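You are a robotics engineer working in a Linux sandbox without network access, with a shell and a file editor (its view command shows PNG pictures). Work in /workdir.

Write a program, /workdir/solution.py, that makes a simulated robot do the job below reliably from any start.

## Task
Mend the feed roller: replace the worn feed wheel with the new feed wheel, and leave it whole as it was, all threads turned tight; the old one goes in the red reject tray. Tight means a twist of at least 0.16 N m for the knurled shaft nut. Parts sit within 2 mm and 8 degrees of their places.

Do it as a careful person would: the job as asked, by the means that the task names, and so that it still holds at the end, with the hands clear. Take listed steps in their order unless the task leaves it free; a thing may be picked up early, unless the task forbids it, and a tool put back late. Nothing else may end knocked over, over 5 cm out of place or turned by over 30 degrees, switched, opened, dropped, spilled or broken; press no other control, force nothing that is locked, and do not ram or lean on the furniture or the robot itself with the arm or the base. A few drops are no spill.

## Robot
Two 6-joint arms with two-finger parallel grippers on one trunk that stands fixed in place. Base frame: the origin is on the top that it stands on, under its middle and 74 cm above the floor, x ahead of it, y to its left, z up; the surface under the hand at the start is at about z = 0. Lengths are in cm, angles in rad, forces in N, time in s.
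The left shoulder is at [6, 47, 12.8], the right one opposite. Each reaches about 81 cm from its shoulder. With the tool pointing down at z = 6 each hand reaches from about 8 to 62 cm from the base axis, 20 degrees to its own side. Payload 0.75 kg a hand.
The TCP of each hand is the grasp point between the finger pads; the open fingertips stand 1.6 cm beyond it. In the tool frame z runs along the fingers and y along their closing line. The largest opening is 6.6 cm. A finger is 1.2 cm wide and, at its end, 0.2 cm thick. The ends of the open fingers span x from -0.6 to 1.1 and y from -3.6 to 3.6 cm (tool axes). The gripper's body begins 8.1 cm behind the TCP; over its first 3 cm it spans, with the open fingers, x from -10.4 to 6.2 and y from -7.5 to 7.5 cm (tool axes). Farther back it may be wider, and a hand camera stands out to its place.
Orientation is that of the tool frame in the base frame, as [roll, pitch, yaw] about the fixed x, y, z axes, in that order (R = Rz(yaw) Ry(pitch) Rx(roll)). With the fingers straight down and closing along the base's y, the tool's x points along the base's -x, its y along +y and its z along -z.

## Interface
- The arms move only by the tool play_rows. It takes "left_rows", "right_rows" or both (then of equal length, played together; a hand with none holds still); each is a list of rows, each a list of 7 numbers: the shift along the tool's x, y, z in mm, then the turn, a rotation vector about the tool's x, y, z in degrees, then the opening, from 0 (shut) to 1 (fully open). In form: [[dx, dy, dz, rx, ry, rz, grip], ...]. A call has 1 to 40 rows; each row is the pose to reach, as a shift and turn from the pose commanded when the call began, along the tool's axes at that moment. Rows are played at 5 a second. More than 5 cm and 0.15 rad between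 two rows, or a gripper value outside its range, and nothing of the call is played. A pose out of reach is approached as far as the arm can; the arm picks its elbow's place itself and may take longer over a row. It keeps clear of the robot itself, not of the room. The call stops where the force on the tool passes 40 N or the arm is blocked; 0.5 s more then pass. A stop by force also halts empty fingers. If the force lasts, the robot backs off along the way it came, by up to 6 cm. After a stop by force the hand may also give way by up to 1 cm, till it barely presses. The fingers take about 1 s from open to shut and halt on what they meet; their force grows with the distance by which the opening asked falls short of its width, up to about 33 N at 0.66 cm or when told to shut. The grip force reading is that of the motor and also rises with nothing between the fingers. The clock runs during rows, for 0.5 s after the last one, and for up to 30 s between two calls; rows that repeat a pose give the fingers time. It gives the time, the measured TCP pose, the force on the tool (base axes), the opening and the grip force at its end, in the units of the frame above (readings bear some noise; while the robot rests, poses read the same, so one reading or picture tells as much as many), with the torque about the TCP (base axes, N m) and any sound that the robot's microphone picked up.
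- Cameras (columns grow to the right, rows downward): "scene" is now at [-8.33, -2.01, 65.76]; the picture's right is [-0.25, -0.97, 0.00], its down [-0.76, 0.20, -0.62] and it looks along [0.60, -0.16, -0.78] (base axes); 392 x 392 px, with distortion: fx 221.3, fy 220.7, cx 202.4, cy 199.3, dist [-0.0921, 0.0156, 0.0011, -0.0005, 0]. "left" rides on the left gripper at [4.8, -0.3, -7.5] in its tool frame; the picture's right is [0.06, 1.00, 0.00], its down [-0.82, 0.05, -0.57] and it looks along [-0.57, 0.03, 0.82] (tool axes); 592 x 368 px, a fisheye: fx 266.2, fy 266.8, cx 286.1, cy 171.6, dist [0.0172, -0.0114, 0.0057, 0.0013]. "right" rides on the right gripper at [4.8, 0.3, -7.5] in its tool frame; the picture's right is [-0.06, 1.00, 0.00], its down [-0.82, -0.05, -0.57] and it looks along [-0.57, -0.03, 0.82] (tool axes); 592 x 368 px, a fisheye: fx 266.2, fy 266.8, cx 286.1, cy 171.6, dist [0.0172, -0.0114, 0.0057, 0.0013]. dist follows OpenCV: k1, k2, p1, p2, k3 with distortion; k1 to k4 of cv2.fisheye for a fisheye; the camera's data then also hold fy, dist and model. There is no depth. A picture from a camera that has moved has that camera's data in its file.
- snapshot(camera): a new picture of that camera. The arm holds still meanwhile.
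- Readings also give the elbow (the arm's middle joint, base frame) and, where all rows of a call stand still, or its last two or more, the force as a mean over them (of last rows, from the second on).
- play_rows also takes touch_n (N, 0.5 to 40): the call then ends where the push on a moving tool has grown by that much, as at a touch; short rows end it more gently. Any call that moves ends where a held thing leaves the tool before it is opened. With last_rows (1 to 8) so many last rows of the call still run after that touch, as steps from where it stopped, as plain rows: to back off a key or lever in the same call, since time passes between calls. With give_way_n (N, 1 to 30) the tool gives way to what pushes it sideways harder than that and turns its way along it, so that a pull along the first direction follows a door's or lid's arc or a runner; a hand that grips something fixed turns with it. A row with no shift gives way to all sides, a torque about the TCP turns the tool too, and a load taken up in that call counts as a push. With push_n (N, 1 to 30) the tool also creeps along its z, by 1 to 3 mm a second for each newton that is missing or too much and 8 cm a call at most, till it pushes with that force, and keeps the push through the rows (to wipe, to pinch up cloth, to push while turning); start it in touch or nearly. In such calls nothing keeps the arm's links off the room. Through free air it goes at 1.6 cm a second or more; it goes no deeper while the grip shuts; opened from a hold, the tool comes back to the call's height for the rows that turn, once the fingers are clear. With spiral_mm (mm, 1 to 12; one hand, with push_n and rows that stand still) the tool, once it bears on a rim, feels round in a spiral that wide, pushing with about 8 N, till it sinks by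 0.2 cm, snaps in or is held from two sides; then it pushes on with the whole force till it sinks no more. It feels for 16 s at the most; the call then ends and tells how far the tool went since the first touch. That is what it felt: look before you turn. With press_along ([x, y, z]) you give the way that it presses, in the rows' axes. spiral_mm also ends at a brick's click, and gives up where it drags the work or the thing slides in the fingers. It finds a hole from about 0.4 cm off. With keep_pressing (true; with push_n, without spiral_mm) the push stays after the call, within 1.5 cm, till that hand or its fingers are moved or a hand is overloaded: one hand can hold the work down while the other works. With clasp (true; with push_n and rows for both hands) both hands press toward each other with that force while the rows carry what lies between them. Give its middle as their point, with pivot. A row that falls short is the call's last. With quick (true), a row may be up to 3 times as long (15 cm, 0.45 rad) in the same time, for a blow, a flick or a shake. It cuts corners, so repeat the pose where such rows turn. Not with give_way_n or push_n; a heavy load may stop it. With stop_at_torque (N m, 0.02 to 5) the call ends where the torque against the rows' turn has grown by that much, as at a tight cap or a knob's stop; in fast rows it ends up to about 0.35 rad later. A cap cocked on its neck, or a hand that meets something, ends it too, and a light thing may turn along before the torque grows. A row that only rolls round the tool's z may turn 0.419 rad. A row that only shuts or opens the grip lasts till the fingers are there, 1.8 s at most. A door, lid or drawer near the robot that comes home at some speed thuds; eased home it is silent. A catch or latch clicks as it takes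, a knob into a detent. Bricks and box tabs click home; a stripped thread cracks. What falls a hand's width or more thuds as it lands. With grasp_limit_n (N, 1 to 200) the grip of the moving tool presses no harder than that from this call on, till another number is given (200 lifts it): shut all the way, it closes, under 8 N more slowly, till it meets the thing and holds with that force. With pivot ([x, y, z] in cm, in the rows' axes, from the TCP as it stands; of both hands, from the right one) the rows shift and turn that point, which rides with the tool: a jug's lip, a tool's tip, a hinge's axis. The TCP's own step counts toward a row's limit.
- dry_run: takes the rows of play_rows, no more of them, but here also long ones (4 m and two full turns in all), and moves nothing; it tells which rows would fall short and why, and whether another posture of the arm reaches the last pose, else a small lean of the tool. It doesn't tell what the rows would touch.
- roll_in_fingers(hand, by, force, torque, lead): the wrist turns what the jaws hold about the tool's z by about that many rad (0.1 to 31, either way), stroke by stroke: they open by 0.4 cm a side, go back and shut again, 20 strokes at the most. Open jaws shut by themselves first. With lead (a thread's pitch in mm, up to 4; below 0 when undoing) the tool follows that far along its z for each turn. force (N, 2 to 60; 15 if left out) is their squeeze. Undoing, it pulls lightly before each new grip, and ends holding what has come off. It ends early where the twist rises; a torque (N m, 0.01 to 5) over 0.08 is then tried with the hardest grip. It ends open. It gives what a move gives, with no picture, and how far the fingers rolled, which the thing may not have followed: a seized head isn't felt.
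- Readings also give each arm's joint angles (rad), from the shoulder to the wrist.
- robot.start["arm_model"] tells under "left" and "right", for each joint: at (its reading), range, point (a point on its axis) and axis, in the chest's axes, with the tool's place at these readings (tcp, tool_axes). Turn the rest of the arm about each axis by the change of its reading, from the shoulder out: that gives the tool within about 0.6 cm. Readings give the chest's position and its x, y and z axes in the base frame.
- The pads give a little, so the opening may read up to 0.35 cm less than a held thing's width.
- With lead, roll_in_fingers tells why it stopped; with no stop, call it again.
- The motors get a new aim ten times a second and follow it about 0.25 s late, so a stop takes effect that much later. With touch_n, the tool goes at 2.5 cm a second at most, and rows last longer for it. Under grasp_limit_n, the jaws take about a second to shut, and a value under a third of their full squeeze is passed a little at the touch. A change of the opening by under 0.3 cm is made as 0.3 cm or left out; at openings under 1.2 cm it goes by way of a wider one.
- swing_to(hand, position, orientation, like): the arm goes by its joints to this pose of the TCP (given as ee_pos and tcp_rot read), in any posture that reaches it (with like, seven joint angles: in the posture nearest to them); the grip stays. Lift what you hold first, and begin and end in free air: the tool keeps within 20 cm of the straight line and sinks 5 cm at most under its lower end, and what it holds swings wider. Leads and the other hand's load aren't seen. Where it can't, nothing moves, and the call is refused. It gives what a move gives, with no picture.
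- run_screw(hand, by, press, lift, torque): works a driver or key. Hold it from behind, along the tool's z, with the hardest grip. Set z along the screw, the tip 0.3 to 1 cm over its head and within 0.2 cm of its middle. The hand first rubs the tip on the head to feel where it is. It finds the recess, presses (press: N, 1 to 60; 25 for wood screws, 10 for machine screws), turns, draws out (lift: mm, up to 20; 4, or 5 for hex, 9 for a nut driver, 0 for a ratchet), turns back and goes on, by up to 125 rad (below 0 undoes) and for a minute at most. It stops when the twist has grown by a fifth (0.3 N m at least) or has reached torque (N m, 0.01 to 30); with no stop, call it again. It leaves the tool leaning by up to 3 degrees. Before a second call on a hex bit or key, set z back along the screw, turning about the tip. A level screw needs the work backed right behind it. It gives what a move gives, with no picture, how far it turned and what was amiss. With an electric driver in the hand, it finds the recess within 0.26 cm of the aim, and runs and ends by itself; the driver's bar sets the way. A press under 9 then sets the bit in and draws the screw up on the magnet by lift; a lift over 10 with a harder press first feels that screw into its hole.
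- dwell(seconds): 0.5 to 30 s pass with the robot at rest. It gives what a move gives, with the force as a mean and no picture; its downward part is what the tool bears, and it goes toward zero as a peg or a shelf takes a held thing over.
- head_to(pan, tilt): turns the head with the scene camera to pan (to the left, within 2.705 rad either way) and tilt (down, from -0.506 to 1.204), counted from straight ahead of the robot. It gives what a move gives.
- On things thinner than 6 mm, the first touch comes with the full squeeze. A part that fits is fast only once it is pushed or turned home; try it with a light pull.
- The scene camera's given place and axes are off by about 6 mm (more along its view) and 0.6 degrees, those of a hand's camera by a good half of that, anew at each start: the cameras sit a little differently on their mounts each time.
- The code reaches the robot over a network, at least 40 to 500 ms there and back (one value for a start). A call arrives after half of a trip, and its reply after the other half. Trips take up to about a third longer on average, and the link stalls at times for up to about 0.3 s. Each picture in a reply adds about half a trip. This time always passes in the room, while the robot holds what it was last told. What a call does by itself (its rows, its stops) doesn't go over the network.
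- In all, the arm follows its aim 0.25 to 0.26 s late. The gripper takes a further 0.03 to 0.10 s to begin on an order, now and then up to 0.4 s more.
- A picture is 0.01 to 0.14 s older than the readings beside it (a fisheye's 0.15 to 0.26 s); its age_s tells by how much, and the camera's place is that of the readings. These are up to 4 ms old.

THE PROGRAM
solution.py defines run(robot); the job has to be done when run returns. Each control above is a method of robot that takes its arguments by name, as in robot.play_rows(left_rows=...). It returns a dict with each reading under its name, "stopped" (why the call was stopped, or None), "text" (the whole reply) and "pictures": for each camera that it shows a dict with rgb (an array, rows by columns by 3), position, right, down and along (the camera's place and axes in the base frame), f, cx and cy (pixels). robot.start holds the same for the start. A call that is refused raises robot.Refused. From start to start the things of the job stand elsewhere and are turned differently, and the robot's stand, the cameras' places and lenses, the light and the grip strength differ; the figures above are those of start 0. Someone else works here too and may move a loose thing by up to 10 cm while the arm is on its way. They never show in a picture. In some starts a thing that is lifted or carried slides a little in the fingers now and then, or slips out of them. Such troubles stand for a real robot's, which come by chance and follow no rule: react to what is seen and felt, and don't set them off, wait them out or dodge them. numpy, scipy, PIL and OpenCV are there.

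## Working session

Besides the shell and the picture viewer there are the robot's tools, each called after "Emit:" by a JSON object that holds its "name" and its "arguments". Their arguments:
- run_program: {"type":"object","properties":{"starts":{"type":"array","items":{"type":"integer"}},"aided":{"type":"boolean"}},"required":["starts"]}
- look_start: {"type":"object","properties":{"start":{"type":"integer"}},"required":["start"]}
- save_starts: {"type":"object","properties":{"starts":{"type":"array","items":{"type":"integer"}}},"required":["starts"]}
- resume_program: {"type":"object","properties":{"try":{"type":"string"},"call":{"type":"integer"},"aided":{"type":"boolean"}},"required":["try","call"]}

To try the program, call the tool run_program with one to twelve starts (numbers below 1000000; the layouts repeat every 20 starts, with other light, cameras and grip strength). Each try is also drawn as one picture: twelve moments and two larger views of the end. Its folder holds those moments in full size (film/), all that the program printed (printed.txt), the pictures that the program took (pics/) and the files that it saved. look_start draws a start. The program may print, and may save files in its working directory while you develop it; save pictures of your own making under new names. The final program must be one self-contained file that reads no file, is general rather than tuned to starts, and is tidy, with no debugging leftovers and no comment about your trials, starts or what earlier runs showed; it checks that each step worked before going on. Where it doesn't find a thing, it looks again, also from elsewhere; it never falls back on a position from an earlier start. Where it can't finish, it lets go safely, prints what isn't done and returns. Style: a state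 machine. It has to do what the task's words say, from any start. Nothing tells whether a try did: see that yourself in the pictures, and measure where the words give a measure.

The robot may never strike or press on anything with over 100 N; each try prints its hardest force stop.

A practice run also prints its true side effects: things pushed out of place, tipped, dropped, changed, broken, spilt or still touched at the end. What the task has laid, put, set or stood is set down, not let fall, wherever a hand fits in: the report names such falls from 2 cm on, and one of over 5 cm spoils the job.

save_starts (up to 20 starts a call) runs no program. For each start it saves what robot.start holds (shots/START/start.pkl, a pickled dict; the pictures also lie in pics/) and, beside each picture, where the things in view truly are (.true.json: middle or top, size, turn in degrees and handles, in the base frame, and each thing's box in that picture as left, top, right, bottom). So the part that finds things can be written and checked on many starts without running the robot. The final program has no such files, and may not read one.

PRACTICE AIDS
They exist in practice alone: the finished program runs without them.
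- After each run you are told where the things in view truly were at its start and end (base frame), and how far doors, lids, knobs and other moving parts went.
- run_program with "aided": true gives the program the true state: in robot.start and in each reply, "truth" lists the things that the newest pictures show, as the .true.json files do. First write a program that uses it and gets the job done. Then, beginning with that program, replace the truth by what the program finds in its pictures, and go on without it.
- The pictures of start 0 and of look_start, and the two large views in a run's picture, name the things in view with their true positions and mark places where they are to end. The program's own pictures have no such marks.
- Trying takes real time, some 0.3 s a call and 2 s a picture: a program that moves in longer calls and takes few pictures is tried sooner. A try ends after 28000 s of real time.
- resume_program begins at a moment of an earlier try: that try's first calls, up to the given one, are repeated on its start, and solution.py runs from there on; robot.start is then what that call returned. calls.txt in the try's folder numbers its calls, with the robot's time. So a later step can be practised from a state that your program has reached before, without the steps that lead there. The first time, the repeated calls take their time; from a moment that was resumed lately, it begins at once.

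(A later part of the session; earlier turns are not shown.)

View /tmp/a.png

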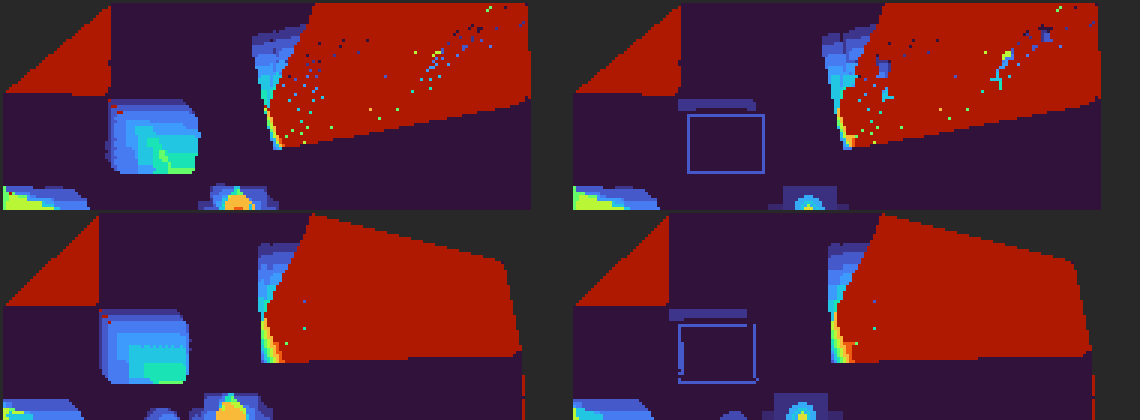

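Emit:
{"name": "run_program", "arguments": {"starts": [1300,1301,1302,1303,1304,1305,1306,1307,1308,1309]}}

```text
start 1300: the program ran to its end; ended at 648 s after 361 calls; force stops 0; side effects: none; picture: runs/044_start1300/film.png
truly, at the start (base frame, cm): feed wheel middle [39.6, -14.5, 5.6], turned -90.0 degrees; wheel spacer middle [39.6, -14.5, 7.6], turned -90.0 degrees; feed wheel middle [31.3, -21.6, 1.2], turned 110.0 degrees; wheel spacer middle [39.6, -14.5, 11.6], turned -90.0 degrees; feed wheel middle [39.6, -14.5, 13.6], turned -90.0 degrees; ball bearing middle [39.6, -14.5, 15.4], turned -90.0 degrees; chain sprocket middle [39.6, -14.5, 16.8], turned -90.0 degrees; knurled shaft nut middle [39.6, -14.5, 18.3], turned -90.0 degrees; worn feed wheel middle [39.6, -14.5, 9.6], turned -90.0 degrees; red reject tray top [50.6, -0.5, 0.4], turned -90.0 degrees; rail thumb nut middle [28.6, 41.5, 2.7], turned -90.0 degrees; terminal rail middle [34.1, 39.0, 3.1], turned -90.0 degrees; housing end plate middle [40.6, 39.0, 3.4], turned -90.0 degrees; rail thumb nut middle [28.6, 36.5, 2.7], turned -90.0 degrees; cable grommet middle [23.9, 34.0, 2.7], turned -90.0 degrees; housing parts board middle [35.1, 39.0, 1.3], turned -90.0 degrees
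truly, at the end (base frame, cm): feed wheel middle [39.6, -14.5, 5.6], turned -90.0 degrees; wheel spacer middle [39.6, -14.5, 7.6], turned -90.0 degrees; feed wheel middle [39.6, -14.5, 9.6], turned -90.0 degrees; wheel spacer middle [39.5, -14.5, 11.6], turned -90.0 degrees; feed wheel middle [39.6, -14.5, 13.6], turned -91.0 degrees; ball bearing middle [39.6, -14.5, 15.4], turned -90.0 degrees; chain sprocket middle [39.6, -14.5, 16.8], turned -90.0 degrees; knurled shaft nut middle [39.6, -14.5, 18.3], turned 67.0 degrees; worn feed wheel middle [50.8, -0.7, 1.6], turned -89.0 degrees; red reject tray top [50.6, -0.5, 0.4], turned -90.0 degrees; rail thumb nut middle [28.6, 41.5, 2.7], turned -90.0 degrees; terminal rail middle [34.1, 39.0, 3.1], turned -90.0 degrees; housing end plate middle [40.6, 39.0, 3.4], turned -90.0 degrees; rail thumb nut middle [28.6, 36.5, 2.7], turned -90.0 degrees; cable grommet middle [23.9, 34.0, 2.7], turned -90.0 degrees; housing parts board middle [35.1, 39.0, 1.3], turned -90.0 degrees
truly, parts that move: housing rear flange turns from 0 (shut) to 110 (open) degrees: -0 at the start, -0 to -0 on the way, -0 at the end; housing front flange turns from 0 (shut) to 110 (open) degrees: -0 at the start, -0 to -0 on the way, -0 at the end
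The roller is mended.

start 1301: the program ran to its end; ended at 885 s after 470 calls; force stops 0; side effects: none; picture: runs/044_start1301/film.png
truly, at the start (base frame, cm): feed wheel middle [39.6, -14.5, 5.6], turned -90.0 degrees; wheel spacer middle [39.6, -14.5, 7.6], turned -90.0 degrees; feed wheel middle [29.0, -17.7, 1.2], turned 5.0 degrees; wheel spacer middle [39.6, -14.5, 11.6], turned -90.0 degrees; feed wheel middle [39.6, -14.5, 13.6], turned -90.0 degrees; ball bearing middle [39.6, -14.5, 15.4], turned -90.0 degrees; chain sprocket middle [39.6, -14.5, 16.8], turned -90.0 degrees; knurled shaft nut middle [39.6, -14.5, 18.3], turned -90.0 degrees; worn feed wheel middle [39.6, -14.5, 9.6], turned -90.0 degrees; red reject tray top [50.6, -0.5, 0.4], turned -90.0 degrees; rail thumb nut middle [28.6, 41.5, 2.7], turned -90.0 degrees; terminal rail middle [34.1, 39.0, 3.1], turned -90.0 degrees; rail thumb nut middle [28.6, 36.5, 2.7], turned -90.0 degrees; housing end plate middle [40.6, 39.0, 3.4], turned -90.0 degrees; cable grommet middle [23.9, 34.0, 2.7], turned -90.0 degrees; housing parts board middle [35.1, 39.0, 1.3], turned -90.0 degrees
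truly, at the end (base frame, cm): feed wheel middle [39.6, -14.5, 5.6], turned -90.0 degrees; wheel spacer middle [39.6, -14.5, 7.6], turned -90.0 degrees; feed wheel middle [39.6, -14.5, 9.6], turned -150.0 degrees; wheel spacer middle [39.6, -14.5, 11.6], turned -90.0 degrees; feed wheel middle [39.6, -14.5, 13.6], turned -91.0 degrees; ball bearing middle [39.6, -14.5, 15.4], turned -89.0 degrees; chain sprocket middle [39.6, -14.5, 16.8], turned -90.0 degrees; knurled shaft nut middle [39.6, -14.5, 18.3], turned 49.0 degrees; worn feed wheel middle [51.0, -0.5, 1.6], turned -86.0 degrees; red reject tray top [50.6, -0.5, 0.4], turned -90.0 degrees; rail thumb nut middle [28.6, 41.5, 2.7], turned -90.0 degrees; terminal rail middle [34.1, 39.0, 3.1], turned -90.0 degrees; rail thumb nut middle [28.6, 36.5, 2.7], turned -90.0 degrees; housing end plate middle [40.6, 39.0, 3.4], turned -90.0 degrees; cable grommet middle [23.9, 34.0, 2.7], turned -90.0 degrees; housing parts board middle [35.1, 39.0, 1.3], turned -90.0 degrees
truly, parts that move: housing front flange turns from 0 (shut) to 110 (open) degrees: -0 at the start, -0 to -0 on the way, -0 at the end; housing rear flange turns from 0 (shut) to 110 (open) degrees: -0 at the start, -0 to -0 on the way, -0 at the end
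The roller is mended.

start 1302: the program ran to its end; ended at 687 s after 374 calls; force stops 0; side effects: none; picture: runs/044_start1302/film.png
truly, at the start (base frame, cm): feed wheel middle [34.6, -19.5, 5.6], turned -90.0 degrees; wheel spacer middle [34.6, -19.5, 7.6], turned -90.0 degrees; feed wheel middle [33.3, -31.4, 1.2], turned -47.0 degrees; wheel spacer middle [34.6, -19.5, 11.6], turned -90.0 degrees; feed wheel middle [34.6, -19.5, 13.6], turned -90.0 degrees; chain sprocket middle [34.6, -19.5, 16.8], turned -90.0 degrees; knurled shaft nut middle [34.6, -19.5, 18.3], turned -90.0 degrees; worn feed wheel middle [34.6, -19.5, 9.6], turned -90.0 degrees; red reject tray top [45.6, -5.5, 0.4], turned -90.0 degrees; housing end plate middle [35.6, 34.0, 3.4], turned -90.0 degrees; rail thumb nut middle [23.6, 36.5, 2.7], turned -90.0 degrees; terminal rail middle [29.1, 34.0, 3.1], turned -90.0 degrees; housing end plate middle [41.1, 34.0, 3.4], turned -90.0 degrees; rail thumb nut middle [23.6, 31.5, 2.7], turned -90.0 degrees; housing parts board middle [30.1, 34.0, 1.3], turned -90.0 degrees; cable grommet middle [18.9, 29.0, 2.7], turned -90.0 degrees
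truly, at the end (base frame, cm): feed wheel middle [34.6, -19.5, 5.6], turned -90.0 degrees; wheel spacer middle [34.6, -19.5, 7.6], turned -90.0 degrees; feed wheel middle [34.6, -19.5, 9.6], turned 30.0 degrees; wheel spacer middle [34.6, -19.5, 11.6], turned -120.0 degrees; feed wheel middle [34.6, -19.5, 13.6], turned -90.0 degrees; chain sprocket middle [34.6, -19.5, 16.8], turned -90.0 degrees; knurled shaft nut middle [34.6, -19.5, 18.3], turned 91.0 degrees; worn feed wheel middle [45.3, -5.6, 1.6], turned -107.0 degrees; red reject tray top [45.6, -5.5, 0.4], turned -90.0 degrees; housing end plate middle [35.6, 34.0, 3.4], turned -90.0 degrees; rail thumb nut middle [23.6, 36.5, 2.7], turned -90.0 degrees; terminal rail middle [29.1, 34.0, 3.1], turned -90.0 degrees; housing end plate middle [41.1, 34.0, 3.4], turned -90.0 degrees; rail thumb nut middle [23.6, 31.5, 2.7], turned -90.0 degrees; housing parts board middle [30.1, 34.0, 1.3], turned -90.0 degrees; cable grommet middle [18.9, 29.0, 2.7], turned -90.0 degrees
truly, parts that move: housing rear flange turns from 0 (shut) to 110 (open) degrees: -0 at the start, -0 to -0 on the way, -0 at the end; housing front flange turns from 0 (shut) to 110 (open) degrees: -0 at the start, -0 to -0 on the way, -0 at the end
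The roller is mended.

start 1303: the program ran to its end; ended at 671 s after 380 calls; force stops 0; side effects: none; picture: runs/044_start1303/film.png
truly, at the start (base frame, cm): feed wheel middle [39.6, -14.5, 5.6], turned -90.0 degrees; wheel spacer middle [39.6, -14.5, 7.6], turned -90.0 degrees; feed wheel middle [49.0, -21.0, 1.2], turned 57.0 degrees; feed wheel middle [39.6, -14.5, 13.6], turned -90.0 degrees; chain sprocket middle [39.6, -14.5, 16.8], turned -90.0 degrees; knurled shaft nut middle [39.6, -14.5, 18.3], turned -90.0 degrees; worn feed wheel middle [39.6, -14.5, 9.6], turned -90.0 degrees; red reject tray top [50.6, -0.5, 0.4], turned -90.0 degrees; rail thumb nut middle [28.6, 41.5, 2.7], turned -90.0 degrees; terminal rail middle [34.1, 39.0, 3.1], turned -90.0 degrees; rail thumb nut middle [28.6, 36.5, 2.7], turned -90.0 degrees; housing end plate middle [40.6, 39.0, 3.4], turned -90.0 degrees; cable grommet middle [23.9, 34.0, 2.7], turned -90.0 degrees; housing parts board middle [35.1, 39.0, 1.3], turned -90.0 degrees; housing end plate middle [46.1, 39.0, 3.4], turned -90.0 degrees; rail spacer middle [28.6, 31.5, 2.4], turned -90.0 degrees
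truly, at the end (base frame, cm): feed wheel middle [39.6, -14.5, 5.6], turned -90.0 degrees; wheel spacer middle [39.6, -14.5, 7.6], turned -90.0 degrees; feed wheel middle [39.6, -14.5, 9.6], turned -30.0 degrees; feed wheel middle [39.6, -14.5, 13.6], turned -90.0 degrees; chain sprocket middle [39.6, -14.5, 16.8], turned -90.0 degrees; knurled shaft nut middle [39.6, -14.5, 18.3], turned 60.0 degrees; worn feed wheel middle [50.7, -0.6, 1.6], turned -90.0 degrees; red reject tray top [50.6, -0.5, 0.4], turned -90.0 degrees; rail thumb nut middle [28.6, 41.5, 2.7], turned -90.0 degrees; terminal rail middle [34.1, 39.0, 3.1], turned -90.0 degrees; housing end plate middle [40.6, 39.0, 3.4], turned -90.0 degrees; rail thumb nut middle [28.6, 36.5, 2.7], turned -90.0 degrees; cable grommet middle [23.9, 34.0, 2.7], turned -90.0 degrees; housing parts board middle [35.1, 39.0, 1.3], turned -90.0 degrees; housing end plate middle [46.1, 39.0, 3.4], turned -90.0 degrees; rail spacer middle [28.6, 31.5, 2.4], turned -90.0 degrees
truly, parts that move: housing front flange turns from 0 (shut) to 110 (open) degrees: -0 at the start, -0 to -0 on the way, -0 at the end; housing rear flange turns from 0 (shut) to 110 (open) degrees: -0 at the start, -0 to -0 on the way, -0 at the end
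The roller is mended.

start 1304: the program ran to its end; ended at 689 s after 391 calls; force stops 0; side effects: none; picture: runs/044_start1304/film.png
truly, at the start (base frame, cm): feed wheel middle [39.6, -14.5, 5.6], turned -90.0 degrees; wheel spacer middle [39.6, -14.5, 7.6], turned -90.0 degrees; feed wheel middle [48.7, -19.9, 1.2], turned -42.0 degrees; wheel spacer middle [39.6, -14.5, 11.6], turned -90.0 degrees; feed wheel middle [39.6, -14.5, 13.6], turned -90.0 degrees; ball bearing middle [39.6, -14.5, 15.4], turned -90.0 degrees; chain sprocket middle [39.6, -14.5, 16.8], turned -90.0 degrees; knurled shaft nut middle [39.6, -14.5, 18.3], turned -90.0 degrees; worn feed wheel middle [39.6, -14.5, 9.6], turned -90.0 degrees; red reject tray top [50.6, -0.5, 0.4], turned -90.0 degrees; rail thumb nut middle [28.6, 41.5, 2.7], turned -90.0 degrees; terminal rail middle [34.1, 39.0, 3.1], turned -90.0 degrees; rail thumb nut middle [28.6, 36.5, 2.7], turned -90.0 degrees; housing end plate middle [40.6, 39.0, 3.4], turned -90.0 degrees; cable grommet middle [23.9, 34.0, 2.7], turned -90.0 degrees; housing parts board middle [35.1, 39.0, 1.3], turned -90.0 degrees
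truly, at the end (base frame, cm): feed wheel middle [39.6, -14.5, 5.6], turned -90.0 degrees; wheel spacer middle [39.6, -14.5, 7.6], turned -90.0 degrees; feed wheel middle [39.6, -14.5, 9.6], turned 89.0 degrees; wheel spacer middle [39.5, -14.5, 11.6], turned -91.0 degrees; feed wheel middle [39.6, -14.5, 13.6], turned -93.0 degrees; ball bearing middle [39.6, -14.5, 15.4], turned -97.0 degrees; chain sprocket middle [39.6, -14.5, 16.8], turned 89.0 degrees; knurled shaft nut middle [39.6, -14.5, 18.3], turned -20.0 degrees; worn feed wheel middle [51.0, -0.7, 1.6], turned -93.0 degrees; red reject tray top [50.6, -0.5, 0.4], turned -90.0 degrees; rail thumb nut middle [28.6, 41.5, 2.7], turned -90.0 degrees; terminal rail middle [34.1, 39.0, 3.1], turned -90.0 degrees; rail thumb nut middle [28.6, 36.5, 2.7], turned -90.0 degrees; housing end plate middle [40.6, 39.0, 3.4], turned -90.0 degrees; cable grommet middle [23.9, 34.0, 2.7], turned -90.0 degrees; housing parts board middle [35.1, 39.0, 1.3], turned -90.0 degrees
truly, parts that move: housing front flange turns from 0 (shut) to 110 (open) degrees: -0 at the start, -0 to -0 on the way, -0 at the end; housing rear flange turns from 0 (shut) to 110 (open) degrees: -0 at the start, -0 to -0 on the way, -0 at the end
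The roller is mended.

start 1305: the program ran to its end; ended at 732 s after 374 calls; force stops 0; side effects: none; picture: runs/044_start1305/film.png
truly, at the start (base frame, cm): feed wheel middle [39.6, -14.5, 5.6], turned -90.0 degrees; wheel spacer middle [39.6, -14.5, 7.6], turned -90.0 degrees; feed wheel middle [28.1, -10.8, 1.2], turned 155.0 degrees; wheel spacer middle [39.6, -14.5, 11.6], turned -90.0 degrees; feed wheel middle [39.6, -14.5, 13.6], turned -90.0 degrees; chain sprocket middle [39.6, -14.5, 16.8], turned -90.0 degrees; knurled shaft nut middle [39.6, -14.5, 18.3], turned -90.0 degrees; worn feed wheel middle [39.6, -14.5, 9.6], turned -90.0 degrees; red reject tray top [50.6, -0.5, 0.4], turned -90.0 degrees; rail thumb nut middle [28.6, 41.5, 2.7], turned -90.0 degrees; terminal rail middle [34.1, 39.0, 3.1], turned -90.0 degrees; housing end plate middle [40.6, 39.0, 3.4], turned -90.0 degrees; rail thumb nut middle [28.6, 36.5, 2.7], turned -90.0 degrees; housing parts board middle [35.1, 39.0, 1.3], turned -90.0 degrees; cable grommet middle [23.9, 34.0, 2.7], turned -90.0 degrees; housing end plate middle [46.1, 39.0, 3.4], turned -90.0 degrees
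truly, at the end (base frame, cm): feed wheel middle [39.6, -14.5, 5.6], turned -90.0 degrees; wheel spacer middle [39.6, -14.5, 7.6], turned -90.0 degrees; feed wheel middle [39.6, -14.5, 9.6], turned 30.0 degrees; wheel spacer middle [39.6, -14.5, 11.6], turned -90.0 degrees; feed wheel middle [39.6, -14.5, 13.6], turned -90.0 degrees; chain sprocket middle [39.6, -14.5, 16.8], turned -90.0 degrees; knurled shaft nut middle [39.6, -14.5, 18.3], turned 72.0 degrees; worn feed wheel middle [51.1, -0.5, 1.6], turned 95.0 degrees; red reject tray top [50.6, -0.5, 0.4], turned -90.0 degrees; rail thumb nut middle [28.6, 41.5, 2.7], turned -90.0 degrees; terminal rail middle [34.1, 39.0, 3.1], turned -90.0 degrees; housing end plate middle [40.6, 39.0, 3.4], turned -90.0 degrees; rail thumb nut middle [28.6, 36.5, 2.7], turned -90.0 degrees; housing parts board middle [35.1, 39.0, 1.3], turned -90.0 degrees; cable grommet middle [23.9, 34.0, 2.7], turned -90.0 degrees; housing end plate middle [46.1, 39.0, 3.4], turned -90.0 degrees
truly, parts that move: housing front flange turns from 0 (shut) to 110 (open) degrees: -0 at the start, -0 to -0 on the way, -0 at the end; housing rear flange turns from 0 (shut) to 110 (open) degrees: -0 at the start, -0 to -0 on the way, -0 at the end
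The roller is mended.

start 1306: the program ran to its end; ended at 696 s after 379 calls; force stops 0; side effects: none; picture: runs/044_start1306/film.png
truly, at the start (base frame, cm): feed wheel middle [39.6, -14.5, 5.6], turned -90.0 degrees; wheel spacer middle [39.6, -14.5, 7.6], turned -90.0 degrees; feed wheel middle [34.6, -3.1, 1.2], turned 138.0 degrees; wheel spacer middle [39.6, -14.5, 11.6], turned -90.0 degrees; feed wheel middle [39.6, -14.5, 13.6], turned -90.0 degrees; chain sprocket middle [39.6, -14.5, 16.8], turned -90.0 degrees; knurled shaft nut middle [39.6, -14.5, 18.3], turned -90.0 degrees; worn feed wheel middle [39.6, -14.5, 9.6], turned -90.0 degrees; red reject tray top [42.2, -29.9, 0.4], turned -166.0 degrees; rail thumb nut middle [28.6, 41.5, 2.7], turned -90.0 degrees; terminal rail middle [34.1, 39.0, 3.1], turned -90.0 degrees; housing end plate middle [40.6, 39.0, 3.4], turned -90.0 degrees; rail thumb nut middle [28.6, 36.5, 2.7], turned -90.0 degrees; housing parts board middle [35.1, 39.0, 1.3], turned -90.0 degrees; cable grommet middle [23.9, 34.0, 2.7], turned -90.0 degrees; housing end plate middle [46.1, 39.0, 3.4], turned -90.0 degrees
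truly, at the end (base frame, cm): feed wheel middle [39.6, -14.5, 5.6], turned -90.0 degrees; wheel spacer middle [39.6, -14.5, 7.6], turned -90.0 degrees; feed wheel middle [39.6, -14.5, 9.6], turned 150.0 degrees; wheel spacer middle [39.6, -14.5, 11.6], turned -102.0 degrees; feed wheel middle [39.6, -14.5, 13.6], turned -91.0 degrees; chain sprocket middle [39.6, -14.5, 16.8], turned -90.0 degrees; knurled shaft nut middle [39.6, -14.5, 18.3], turned 60.0 degrees; worn feed wheel middle [42.2, -29.9, 1.6], turned -9.0 degrees; red reject tray top [42.2, -29.9, 0.4], turned -166.0 degrees; rail thumb nut middle [28.6, 41.5, 2.7], turned -90.0 degrees; terminal rail middle [34.1, 39.0, 3.1], turned -90.0 degrees; rail thumb nut middle [28.6, 36.5, 2.7], turned -90.0 degrees; housing end plate middle [40.6, 39.0, 3.4], turned -90.0 degrees; cable grommet middle [23.9, 34.0, 2.7], turned -90.0 degrees; housing parts board middle [35.1, 39.0, 1.3], turned -90.0 degrees; housing end plate middle [46.1, 39.0, 3.4], turned -90.0 degrees
truly, parts that move: housing front flange turns from 0 (shut) to 110 (open) degrees: -0 at the start, -0 to -0 on the way, -0 at the end; housing rear flange turns from 0 (shut) to 110 (open) degrees: -0 at the start, -0 to -0 on the way, -0 at the end
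The roller is mended.

start 1307: the program ran to its end; ended at 758 s after 380 calls; force stops 0; side effects: none; picture: runs/044_start1307/film.png
truly, at the start (base frame, cm): feed wheel middle [39.6, -14.5, 5.6], turned -90.0 degrees; wheel spacer middle [39.6, -14.5, 7.6], turned -90.0 degrees; feed wheel middle [25.4, -8.9, 1.2], turned -48.0 degrees; wheel spacer middle [39.6, -14.5, 11.6], turned -90.0 degrees; feed wheel middle [39.6, -14.5, 13.6], turned -90.0 degrees; ball bearing middle [39.6, -14.5, 15.4], turned -90.0 degrees; chain sprocket middle [39.6, -14.5, 16.8], turned -90.0 degrees; knurled shaft nut middle [39.6, -14.5, 18.3], turned -90.0 degrees; worn feed wheel middle [39.6, -14.5, 9.6], turned -90.0 degrees; rail thumb nut middle [28.6, 41.5, 2.7], turned -90.0 degrees; terminal rail middle [34.1, 39.0, 3.1], turned -90.0 degrees; rail thumb nut middle [28.6, 36.5, 2.7], turned -90.0 degrees; housing end plate middle [40.6, 39.0, 3.4], turned -90.0 degrees; cable grommet middle [23.9, 34.0, 2.7], turned -90.0 degrees; housing parts board middle [35.1, 39.0, 1.3], turned -90.0 degrees; housing end plate middle [46.1, 39.0, 3.4], turned -90.0 degrees
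truly, at the end (base frame, cm): feed wheel middle [39.6, -14.5, 5.6], turned -90.0 degrees; wheel spacer middle [39.6, -14.5, 7.6], turned -90.0 degrees; feed wheel middle [39.6, -14.5, 9.6], turned -89.0 degrees; wheel spacer middle [39.6, -14.5, 11.6], turned -109.0 degrees; feed wheel middle [39.6, -14.5, 13.6], turned -91.0 degrees; ball bearing middle [39.6, -14.5, 15.4], turned -90.0 degrees; chain sprocket middle [39.6, -14.5, 16.8], turned -90.0 degrees; knurled shaft nut middle [39.6, -14.5, 18.3], turned 1.0 degrees; worn feed wheel middle [51.1, -0.8, 1.6], turned 92.0 degrees; rail thumb nut middle [28.6, 41.5, 2.7], turned -90.0 degrees; terminal rail middle [34.1, 39.0, 3.1], turned -90.0 degrees; rail thumb nut middle [28.6, 36.5, 2.7], turned -90.0 degrees; housing end plate middle [40.6, 39.0, 3.4], turned -90.0 degrees; cable grommet middle [23.9, 34.0, 2.7], turned -90.0 degrees; housing parts board middle [35.1, 39.0, 1.3], turned -90.0 degrees; housing end plate middle [46.1, 39.0, 3.4], turned -90.0 degrees
truly, parts that move: housing front flange turns from 0 (shut) to 110 (open) degrees: -0 at the start, -0 to -0 on the way, -0 at the end; housing rear flange turns from 0 (shut) to 110 (open) degrees: -0 at the start, -0 to -0 on the way, -0 at the end
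The roller is mended.

start 1308: the program ran to its end; ended at 663 s after 365 calls; force stops 0; side effects: none; picture: runs/044_start1308/film.png
truly, at the start (base frame, cm): feed wheel middle [39.6, -14.5, 5.6], turned -90.0 degrees; wheel spacer middle [39.6, -14.5, 7.6], turned -90.0 degrees; feed wheel middle [43.1, -3.5, 1.2], turned 111.0 degrees; wheel spacer middle [39.6, -14.5, 11.6], turned -90.0 degrees; feed wheel middle [39.6, -14.5, 13.6], turned -90.0 degrees; ball bearing middle [39.6, -14.5, 15.4], turned -90.0 degrees; chain sprocket middle [39.6, -14.5, 16.8], turned -90.0 degrees; knurled shaft nut middle [39.6, -14.5, 18.3], turned -90.0 degrees; worn feed wheel middle [39.6, -14.5, 9.6], turned -90.0 degrees; red reject tray top [44.9, -28.3, 0.4], turned -63.0 degrees; rail thumb nut middle [28.6, 41.5, 2.7], turned -90.0 degrees; terminal rail middle [34.1, 39.0, 3.1], turned -90.0 degrees; rail thumb nut middle [28.6, 36.5, 2.7], turned -90.0 degrees; housing end plate middle [40.6, 39.0, 3.4], turned -90.0 degrees; cable grommet middle [23.9, 34.0, 2.7], turned -90.0 degrees; housing parts board middle [35.1, 39.0, 1.3], turned -90.0 degrees
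truly, at the end (base frame, cm): feed wheel middle [39.6, -14.5, 5.6], turned -90.0 degrees; wheel spacer middle [39.6, -14.5, 7.6], turned -90.0 degrees; feed wheel middle [39.6, -14.5, 9.6], turned 90.0 degrees; wheel spacer middle [39.6, -14.5, 11.6], turned -90.0 degrees; feed wheel middle [39.6, -14.5, 13.6], turned -91.0 degrees; ball bearing middle [39.6, -14.5, 15.4], turned -90.0 degrees; chain sprocket middle [39.6, -14.5, 16.8], turned -90.0 degrees; knurled shaft nut middle [39.6, -14.5, 18.3], turned -69.0 degrees; worn feed wheel middle [45.0, -28.2, 1.6], turned 132.0 degrees; red reject tray top [44.9, -28.3, 0.4], turned -63.0 degrees; rail thumb nut middle [28.6, 41.5, 2.7], turned -90.0 degrees; terminal rail middle [34.1, 39.0, 3.1], turned -90.0 degrees; rail thumb nut middle [28.6, 36.5, 2.7], turned -90.0 degrees; housing end plate middle [40.6, 39.0, 3.4], turned -90.0 degrees; cable grommet middle [23.9, 34.0, 2.7], turned -90.0 degrees; housing parts board middle [35.1, 39.0, 1.3], turned -90.0 degrees
truly, parts that move: housing rear flange turns from 0 (shut) to 110 (open) degrees: -0 at the start, -0 to -0 on the way, -0 at the end; housing front flange turns from 0 (shut) to 110 (open) degrees: -0 at the start, -0 to -0 on the way, -0 at the end
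The roller is mended.

start 1309: the program ran to its end; ended at 706 s after 378 calls; force stops 0; side effects: none; picture: runs/044_start1309/film.png
truly, at the start (base frame, cm): feed wheel middle [34.6, -19.5, 5.6], turned -90.0 degrees; wheel spacer middle [34.6, -19.5, 7.6], turned -90.0 degrees; feed wheel middle [17.1, -36.1, 1.2], turned -115.0 degrees; wheel spacer middle [34.6, -19.5, 11.6], turned -90.0 degrees; feed wheel middle [34.6, -19.5, 13.6], turned -90.0 degrees; ball bearing middle [34.6, -19.5, 15.4], turned -90.0 degrees; chain sprocket middle [34.6, -19.5, 16.8], turned -90.0 degrees; knurled shaft nut middle [34.6, -19.5, 18.3], turned -90.0 degrees; worn feed wheel middle [34.6, -19.5, 9.6], turned -90.0 degrees; red reject tray top [45.6, -5.5, 0.4], turned -90.0 degrees; housing end plate middle [35.6, 34.0, 3.4], turned -90.0 degrees; rail thumb nut middle [23.6, 36.5, 2.7], turned -90.0 degrees; terminal rail middle [29.1, 34.0, 3.1], turned -90.0 degrees; housing end plate middle [41.1, 34.0, 3.4], turned -90.0 degrees; housing parts board middle [30.1, 34.0, 1.3], turned -90.0 degrees; rail thumb nut middle [23.6, 31.5, 2.7], turned -90.0 degrees
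truly, at the end (base frame, cm): feed wheel middle [34.6, -19.5, 5.6], turned -90.0 degrees; wheel spacer middle [34.6, -19.5, 7.6], turned -90.0 degrees; feed wheel middle [34.6, -19.5, 9.6], turned 149.0 degrees; wheel spacer middle [34.6, -19.5, 11.6], turned -89.0 degrees; feed wheel middle [34.6, -19.5, 13.6], turned -90.0 degrees; ball bearing middle [34.6, -19.5, 15.4], turned -23.0 degrees; chain sprocket middle [34.6, -19.5, 16.8], turned -90.0 degrees; knurled shaft nut middle [34.6, -19.5, 18.3], turned 77.0 degrees; worn feed wheel middle [45.6, -5.6, 1.6], turned 93.0 degrees; red reject tray top [45.6, -5.5, 0.4], turned -90.0 degrees; housing end plate middle [35.6, 34.0, 3.4], turned -90.0 degrees; rail thumb nut middle [23.6, 36.5, 2.7], turned -90.0 degrees; terminal rail middle [29.1, 34.0, 3.1], turned -90.0 degrees; housing end plate middle [41.1, 34.0, 3.4], turned -90.0 degrees; rail thumb nut middle [23.6, 31.5, 2.7], turned -90.0 degrees; housing parts board middle [30.1, 34.0, 1.3], turned -90.0 degrees
truly, parts that move: housing rear flange turns from 0 (shut) to 110 (open) degrees: -0 at the start, -0 to -0 on the way, -0 at the end; housing front flange turns from 0 (shut) to 110 (open) degrees: -0 at the start, -0 to -0 on the way, -0 at the end
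The roller is mended.
```

```bash
cd /workdir && cat > /tmp/q.py <<'E'
import cv2,glob,numpy as np
rows=[[],[]]
for d in sorted(glob.glob('/workdir/runs/044_*')):
    P=sorted(glob.glob(d+'/pics/*_right.png'))
    a,b=cv2.imread(P[-2]),cv2.imread(P[-1])
    g=lambda i:(255*(i/255)**0.7).astype(np.uint8)
    a=g(a[40:330,220:370]); b=cv2.resize(g(b[30:260,170:420]),(150,138)); cv2.putText(a,d[-4:],(2,14),0,0.5,(255,255,255),1)
    rows[0].append(a); rows[1].append(b)
    calls=[l.split()[-1] for l in open(d+'/calls.txt')]
    print(d[-4:],len(P),'pics',calls.count('swing_to'),'swings',end=' | ')
cv2.imwrite('/tmp/a.png',np.vstack([np.hstack(r) for r in rows]))
E
python /tmp/q.py; head -3 runs/044_start1301/calls.txt; cat runs/044_start1301/printed.txt; cmp solution.py runs/044_start1301/solution.py && echo same
```

```text
1300 45 pics 2 swings | 1301 61 pics 3 swings | 1302 44 pics 3 swings | 1303 49 pics 4 swings | 1304 50 pics 5 swings | 1305 46 pics 2 swings | 1306 49 pics 2 swings | 1307 46 pics 2 swings | 1308 45 pics 2 swings | 1309 48 pics 3 swings | 1 0.8 s play_rows
2 1.6 s swing_to
3 4.0 s play_rows
The roller is mended.
same
```

View /tmp/a.png

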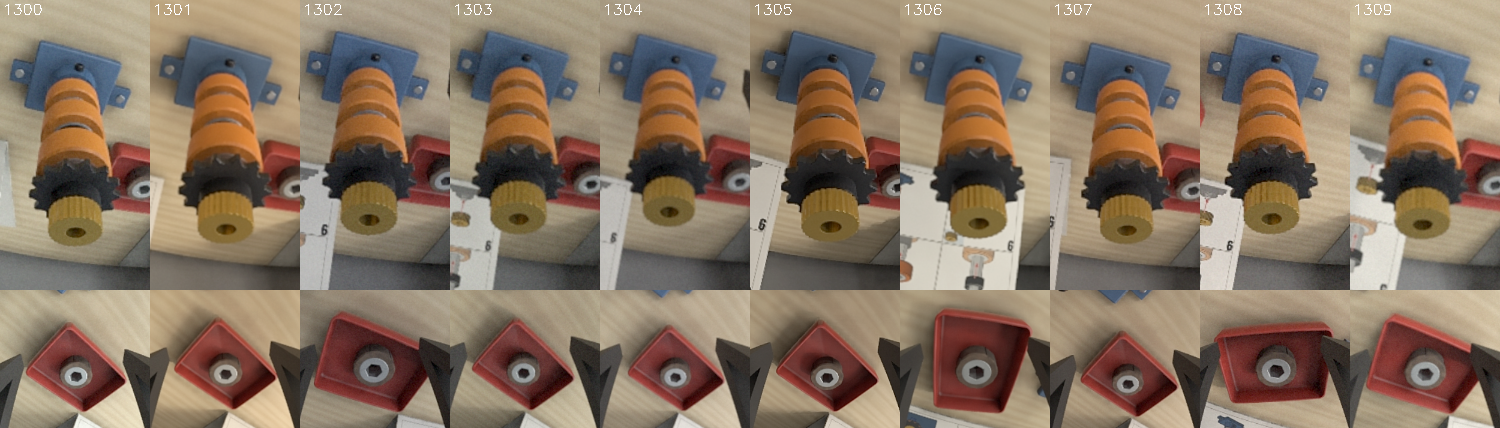

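```bash
cd /workdir && cat > /tmp/q.py <<'E'
import cv2,glob,numpy as np,sys
P=sorted(glob.glob(f'/workdir/runs/{sys.argv[1]}/pics/*_right.png'))[int(sys.argv[2]):int(sys.argv[3])]
ims=[]
for f in P:
    i=cv2.resize((255*(cv2.imread(f)[:330,110:480]/255)**0.7).astype(np.uint8),(150,134),interpolation=cv2.INTER_AREA); cv2.putText(i,f.split('/')[-1][:3],(2,12),0,0.45,(0,255,255),1); ims.append(i)
while len(ims)%10: ims.append(0*ims[0])
cv2.imwrite('/tmp/a.png',np.vstack([np.hstack(ims[k:k+10]) for k in range(0,len(ims),10)]))
E
python /tmp/q.py 044_start1301 12 62
```

```text
(no output)
```

View /tmp/a.png

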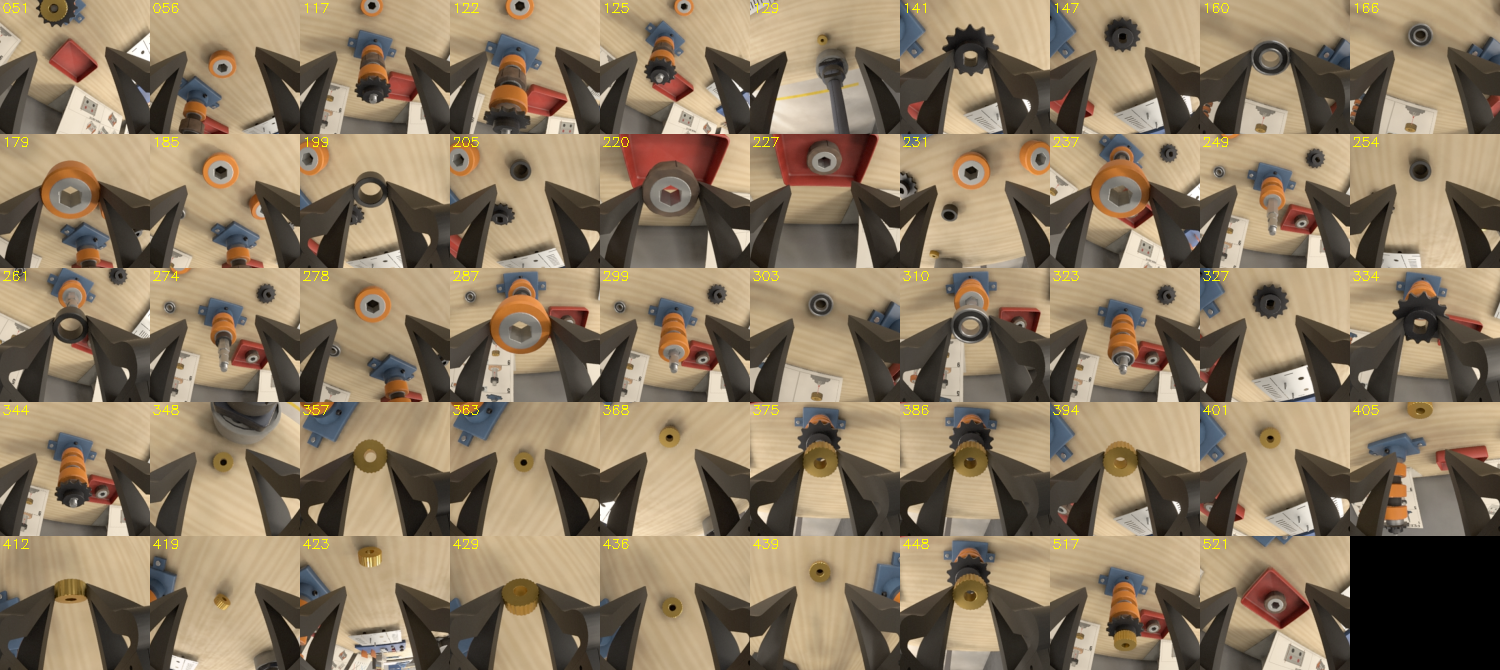

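```bash
cd /workdir && cat > /tmp/q2.py <<'E'
import glob,re,cv2,numpy as np
for d in sorted(glob.glob('/workdir/runs/044_*')):
    s=''.join({'play_rows':'p','dwell':'d','snapshot':'S','swing_to':'w'}[l.split()[-1]] for l in open(d+'/calls.txt'))
    tail=s.split('S')[-3]; print(d[-4:],'tightening steps',len(re.findall(r'((?:pd)+)p',tail)[-1])//2,end='; ')
rows=[]
for s in (1303,1304,1305,1306,1307,1309):
    P=sorted(glob.glob(f'/workdir/runs/044_start{s}/pics/*_right.png'))[14:]; ims=[]
    for f in P:
        i=cv2.resize((255*(cv2.imread(f)[:300,140:450]/255)**0.7).astype(np.uint8),(84,81),interpolation=cv2.INTER_AREA); ims.append(i)
    cv2.putText(ims[0],str(s),(2,12),0,0.45,(0,255,255),1)
    while len(ims)<36: ims.append(0*ims[0])
    rows+= [np.hstack(ims[:18]),np.hstack(ims[18:36]),np.full((4,18*84,3),255,np.uint8)]
cv2.imwrite('/tmp/a.png',np.vstack(rows))
E
python /tmp/q2.py
```

```text
1300 tightening steps 5; 1301 tightening steps 4; 1302 tightening steps 9; 1303 tightening steps 3; 1304 tightening steps 5; 1305 tightening steps 4; 1306 tightening steps 10; 1307 tightening steps 7; 1308 tightening steps 3; 1309 tightening steps 2; 
```

View /tmp/a.png

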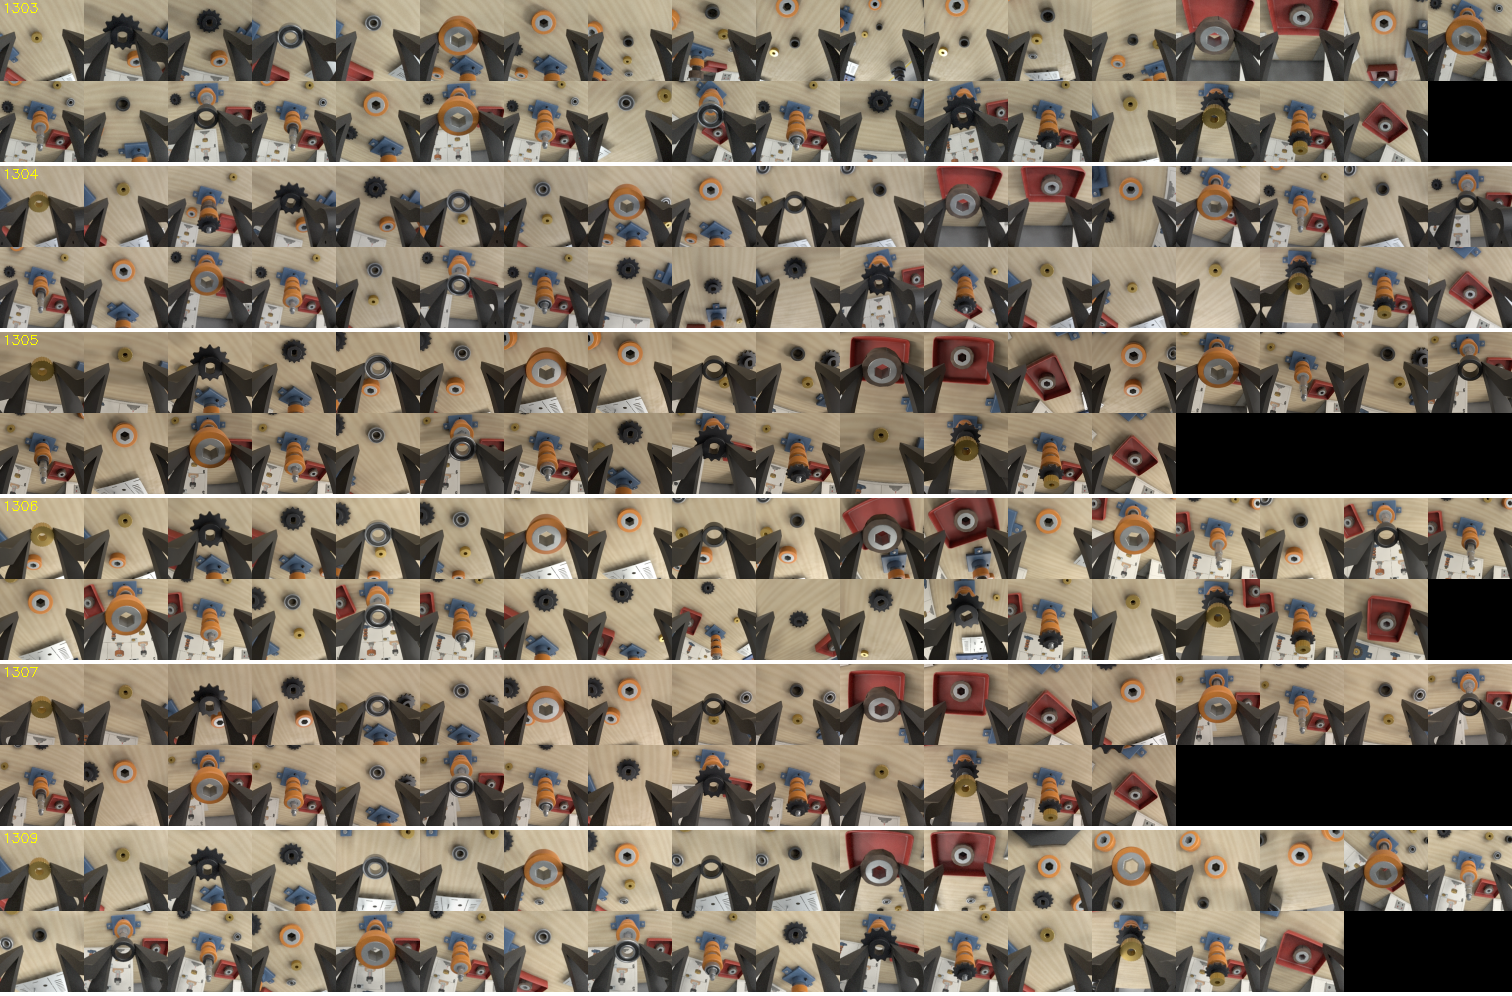

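```bash
cd /workdir && cat > /tmp/q.py <<'E'
import cv2,glob,numpy as np,sys
P=sorted(glob.glob(f'/workdir/runs/044_start1303/pics/*_right.png'))[21:29]
ims=[]
for f in P:
    i=cv2.resize((255*(cv2.imread(f)[:330,90:500]/255)**0.7).astype(np.uint8),(370,298),interpolation=cv2.INTER_AREA); cv2.putText(i,f.split('/')[-1][:3],(2,12),0,0.45,(0,255,255),1); ims.append(i)
cv2.imwrite('/tmp/a.png',np.vstack([np.hstack(ims[k:k+4]) for k in range(0,len(ims),4)]))
E
python /tmp/q.py
```

```text
(no output)
```

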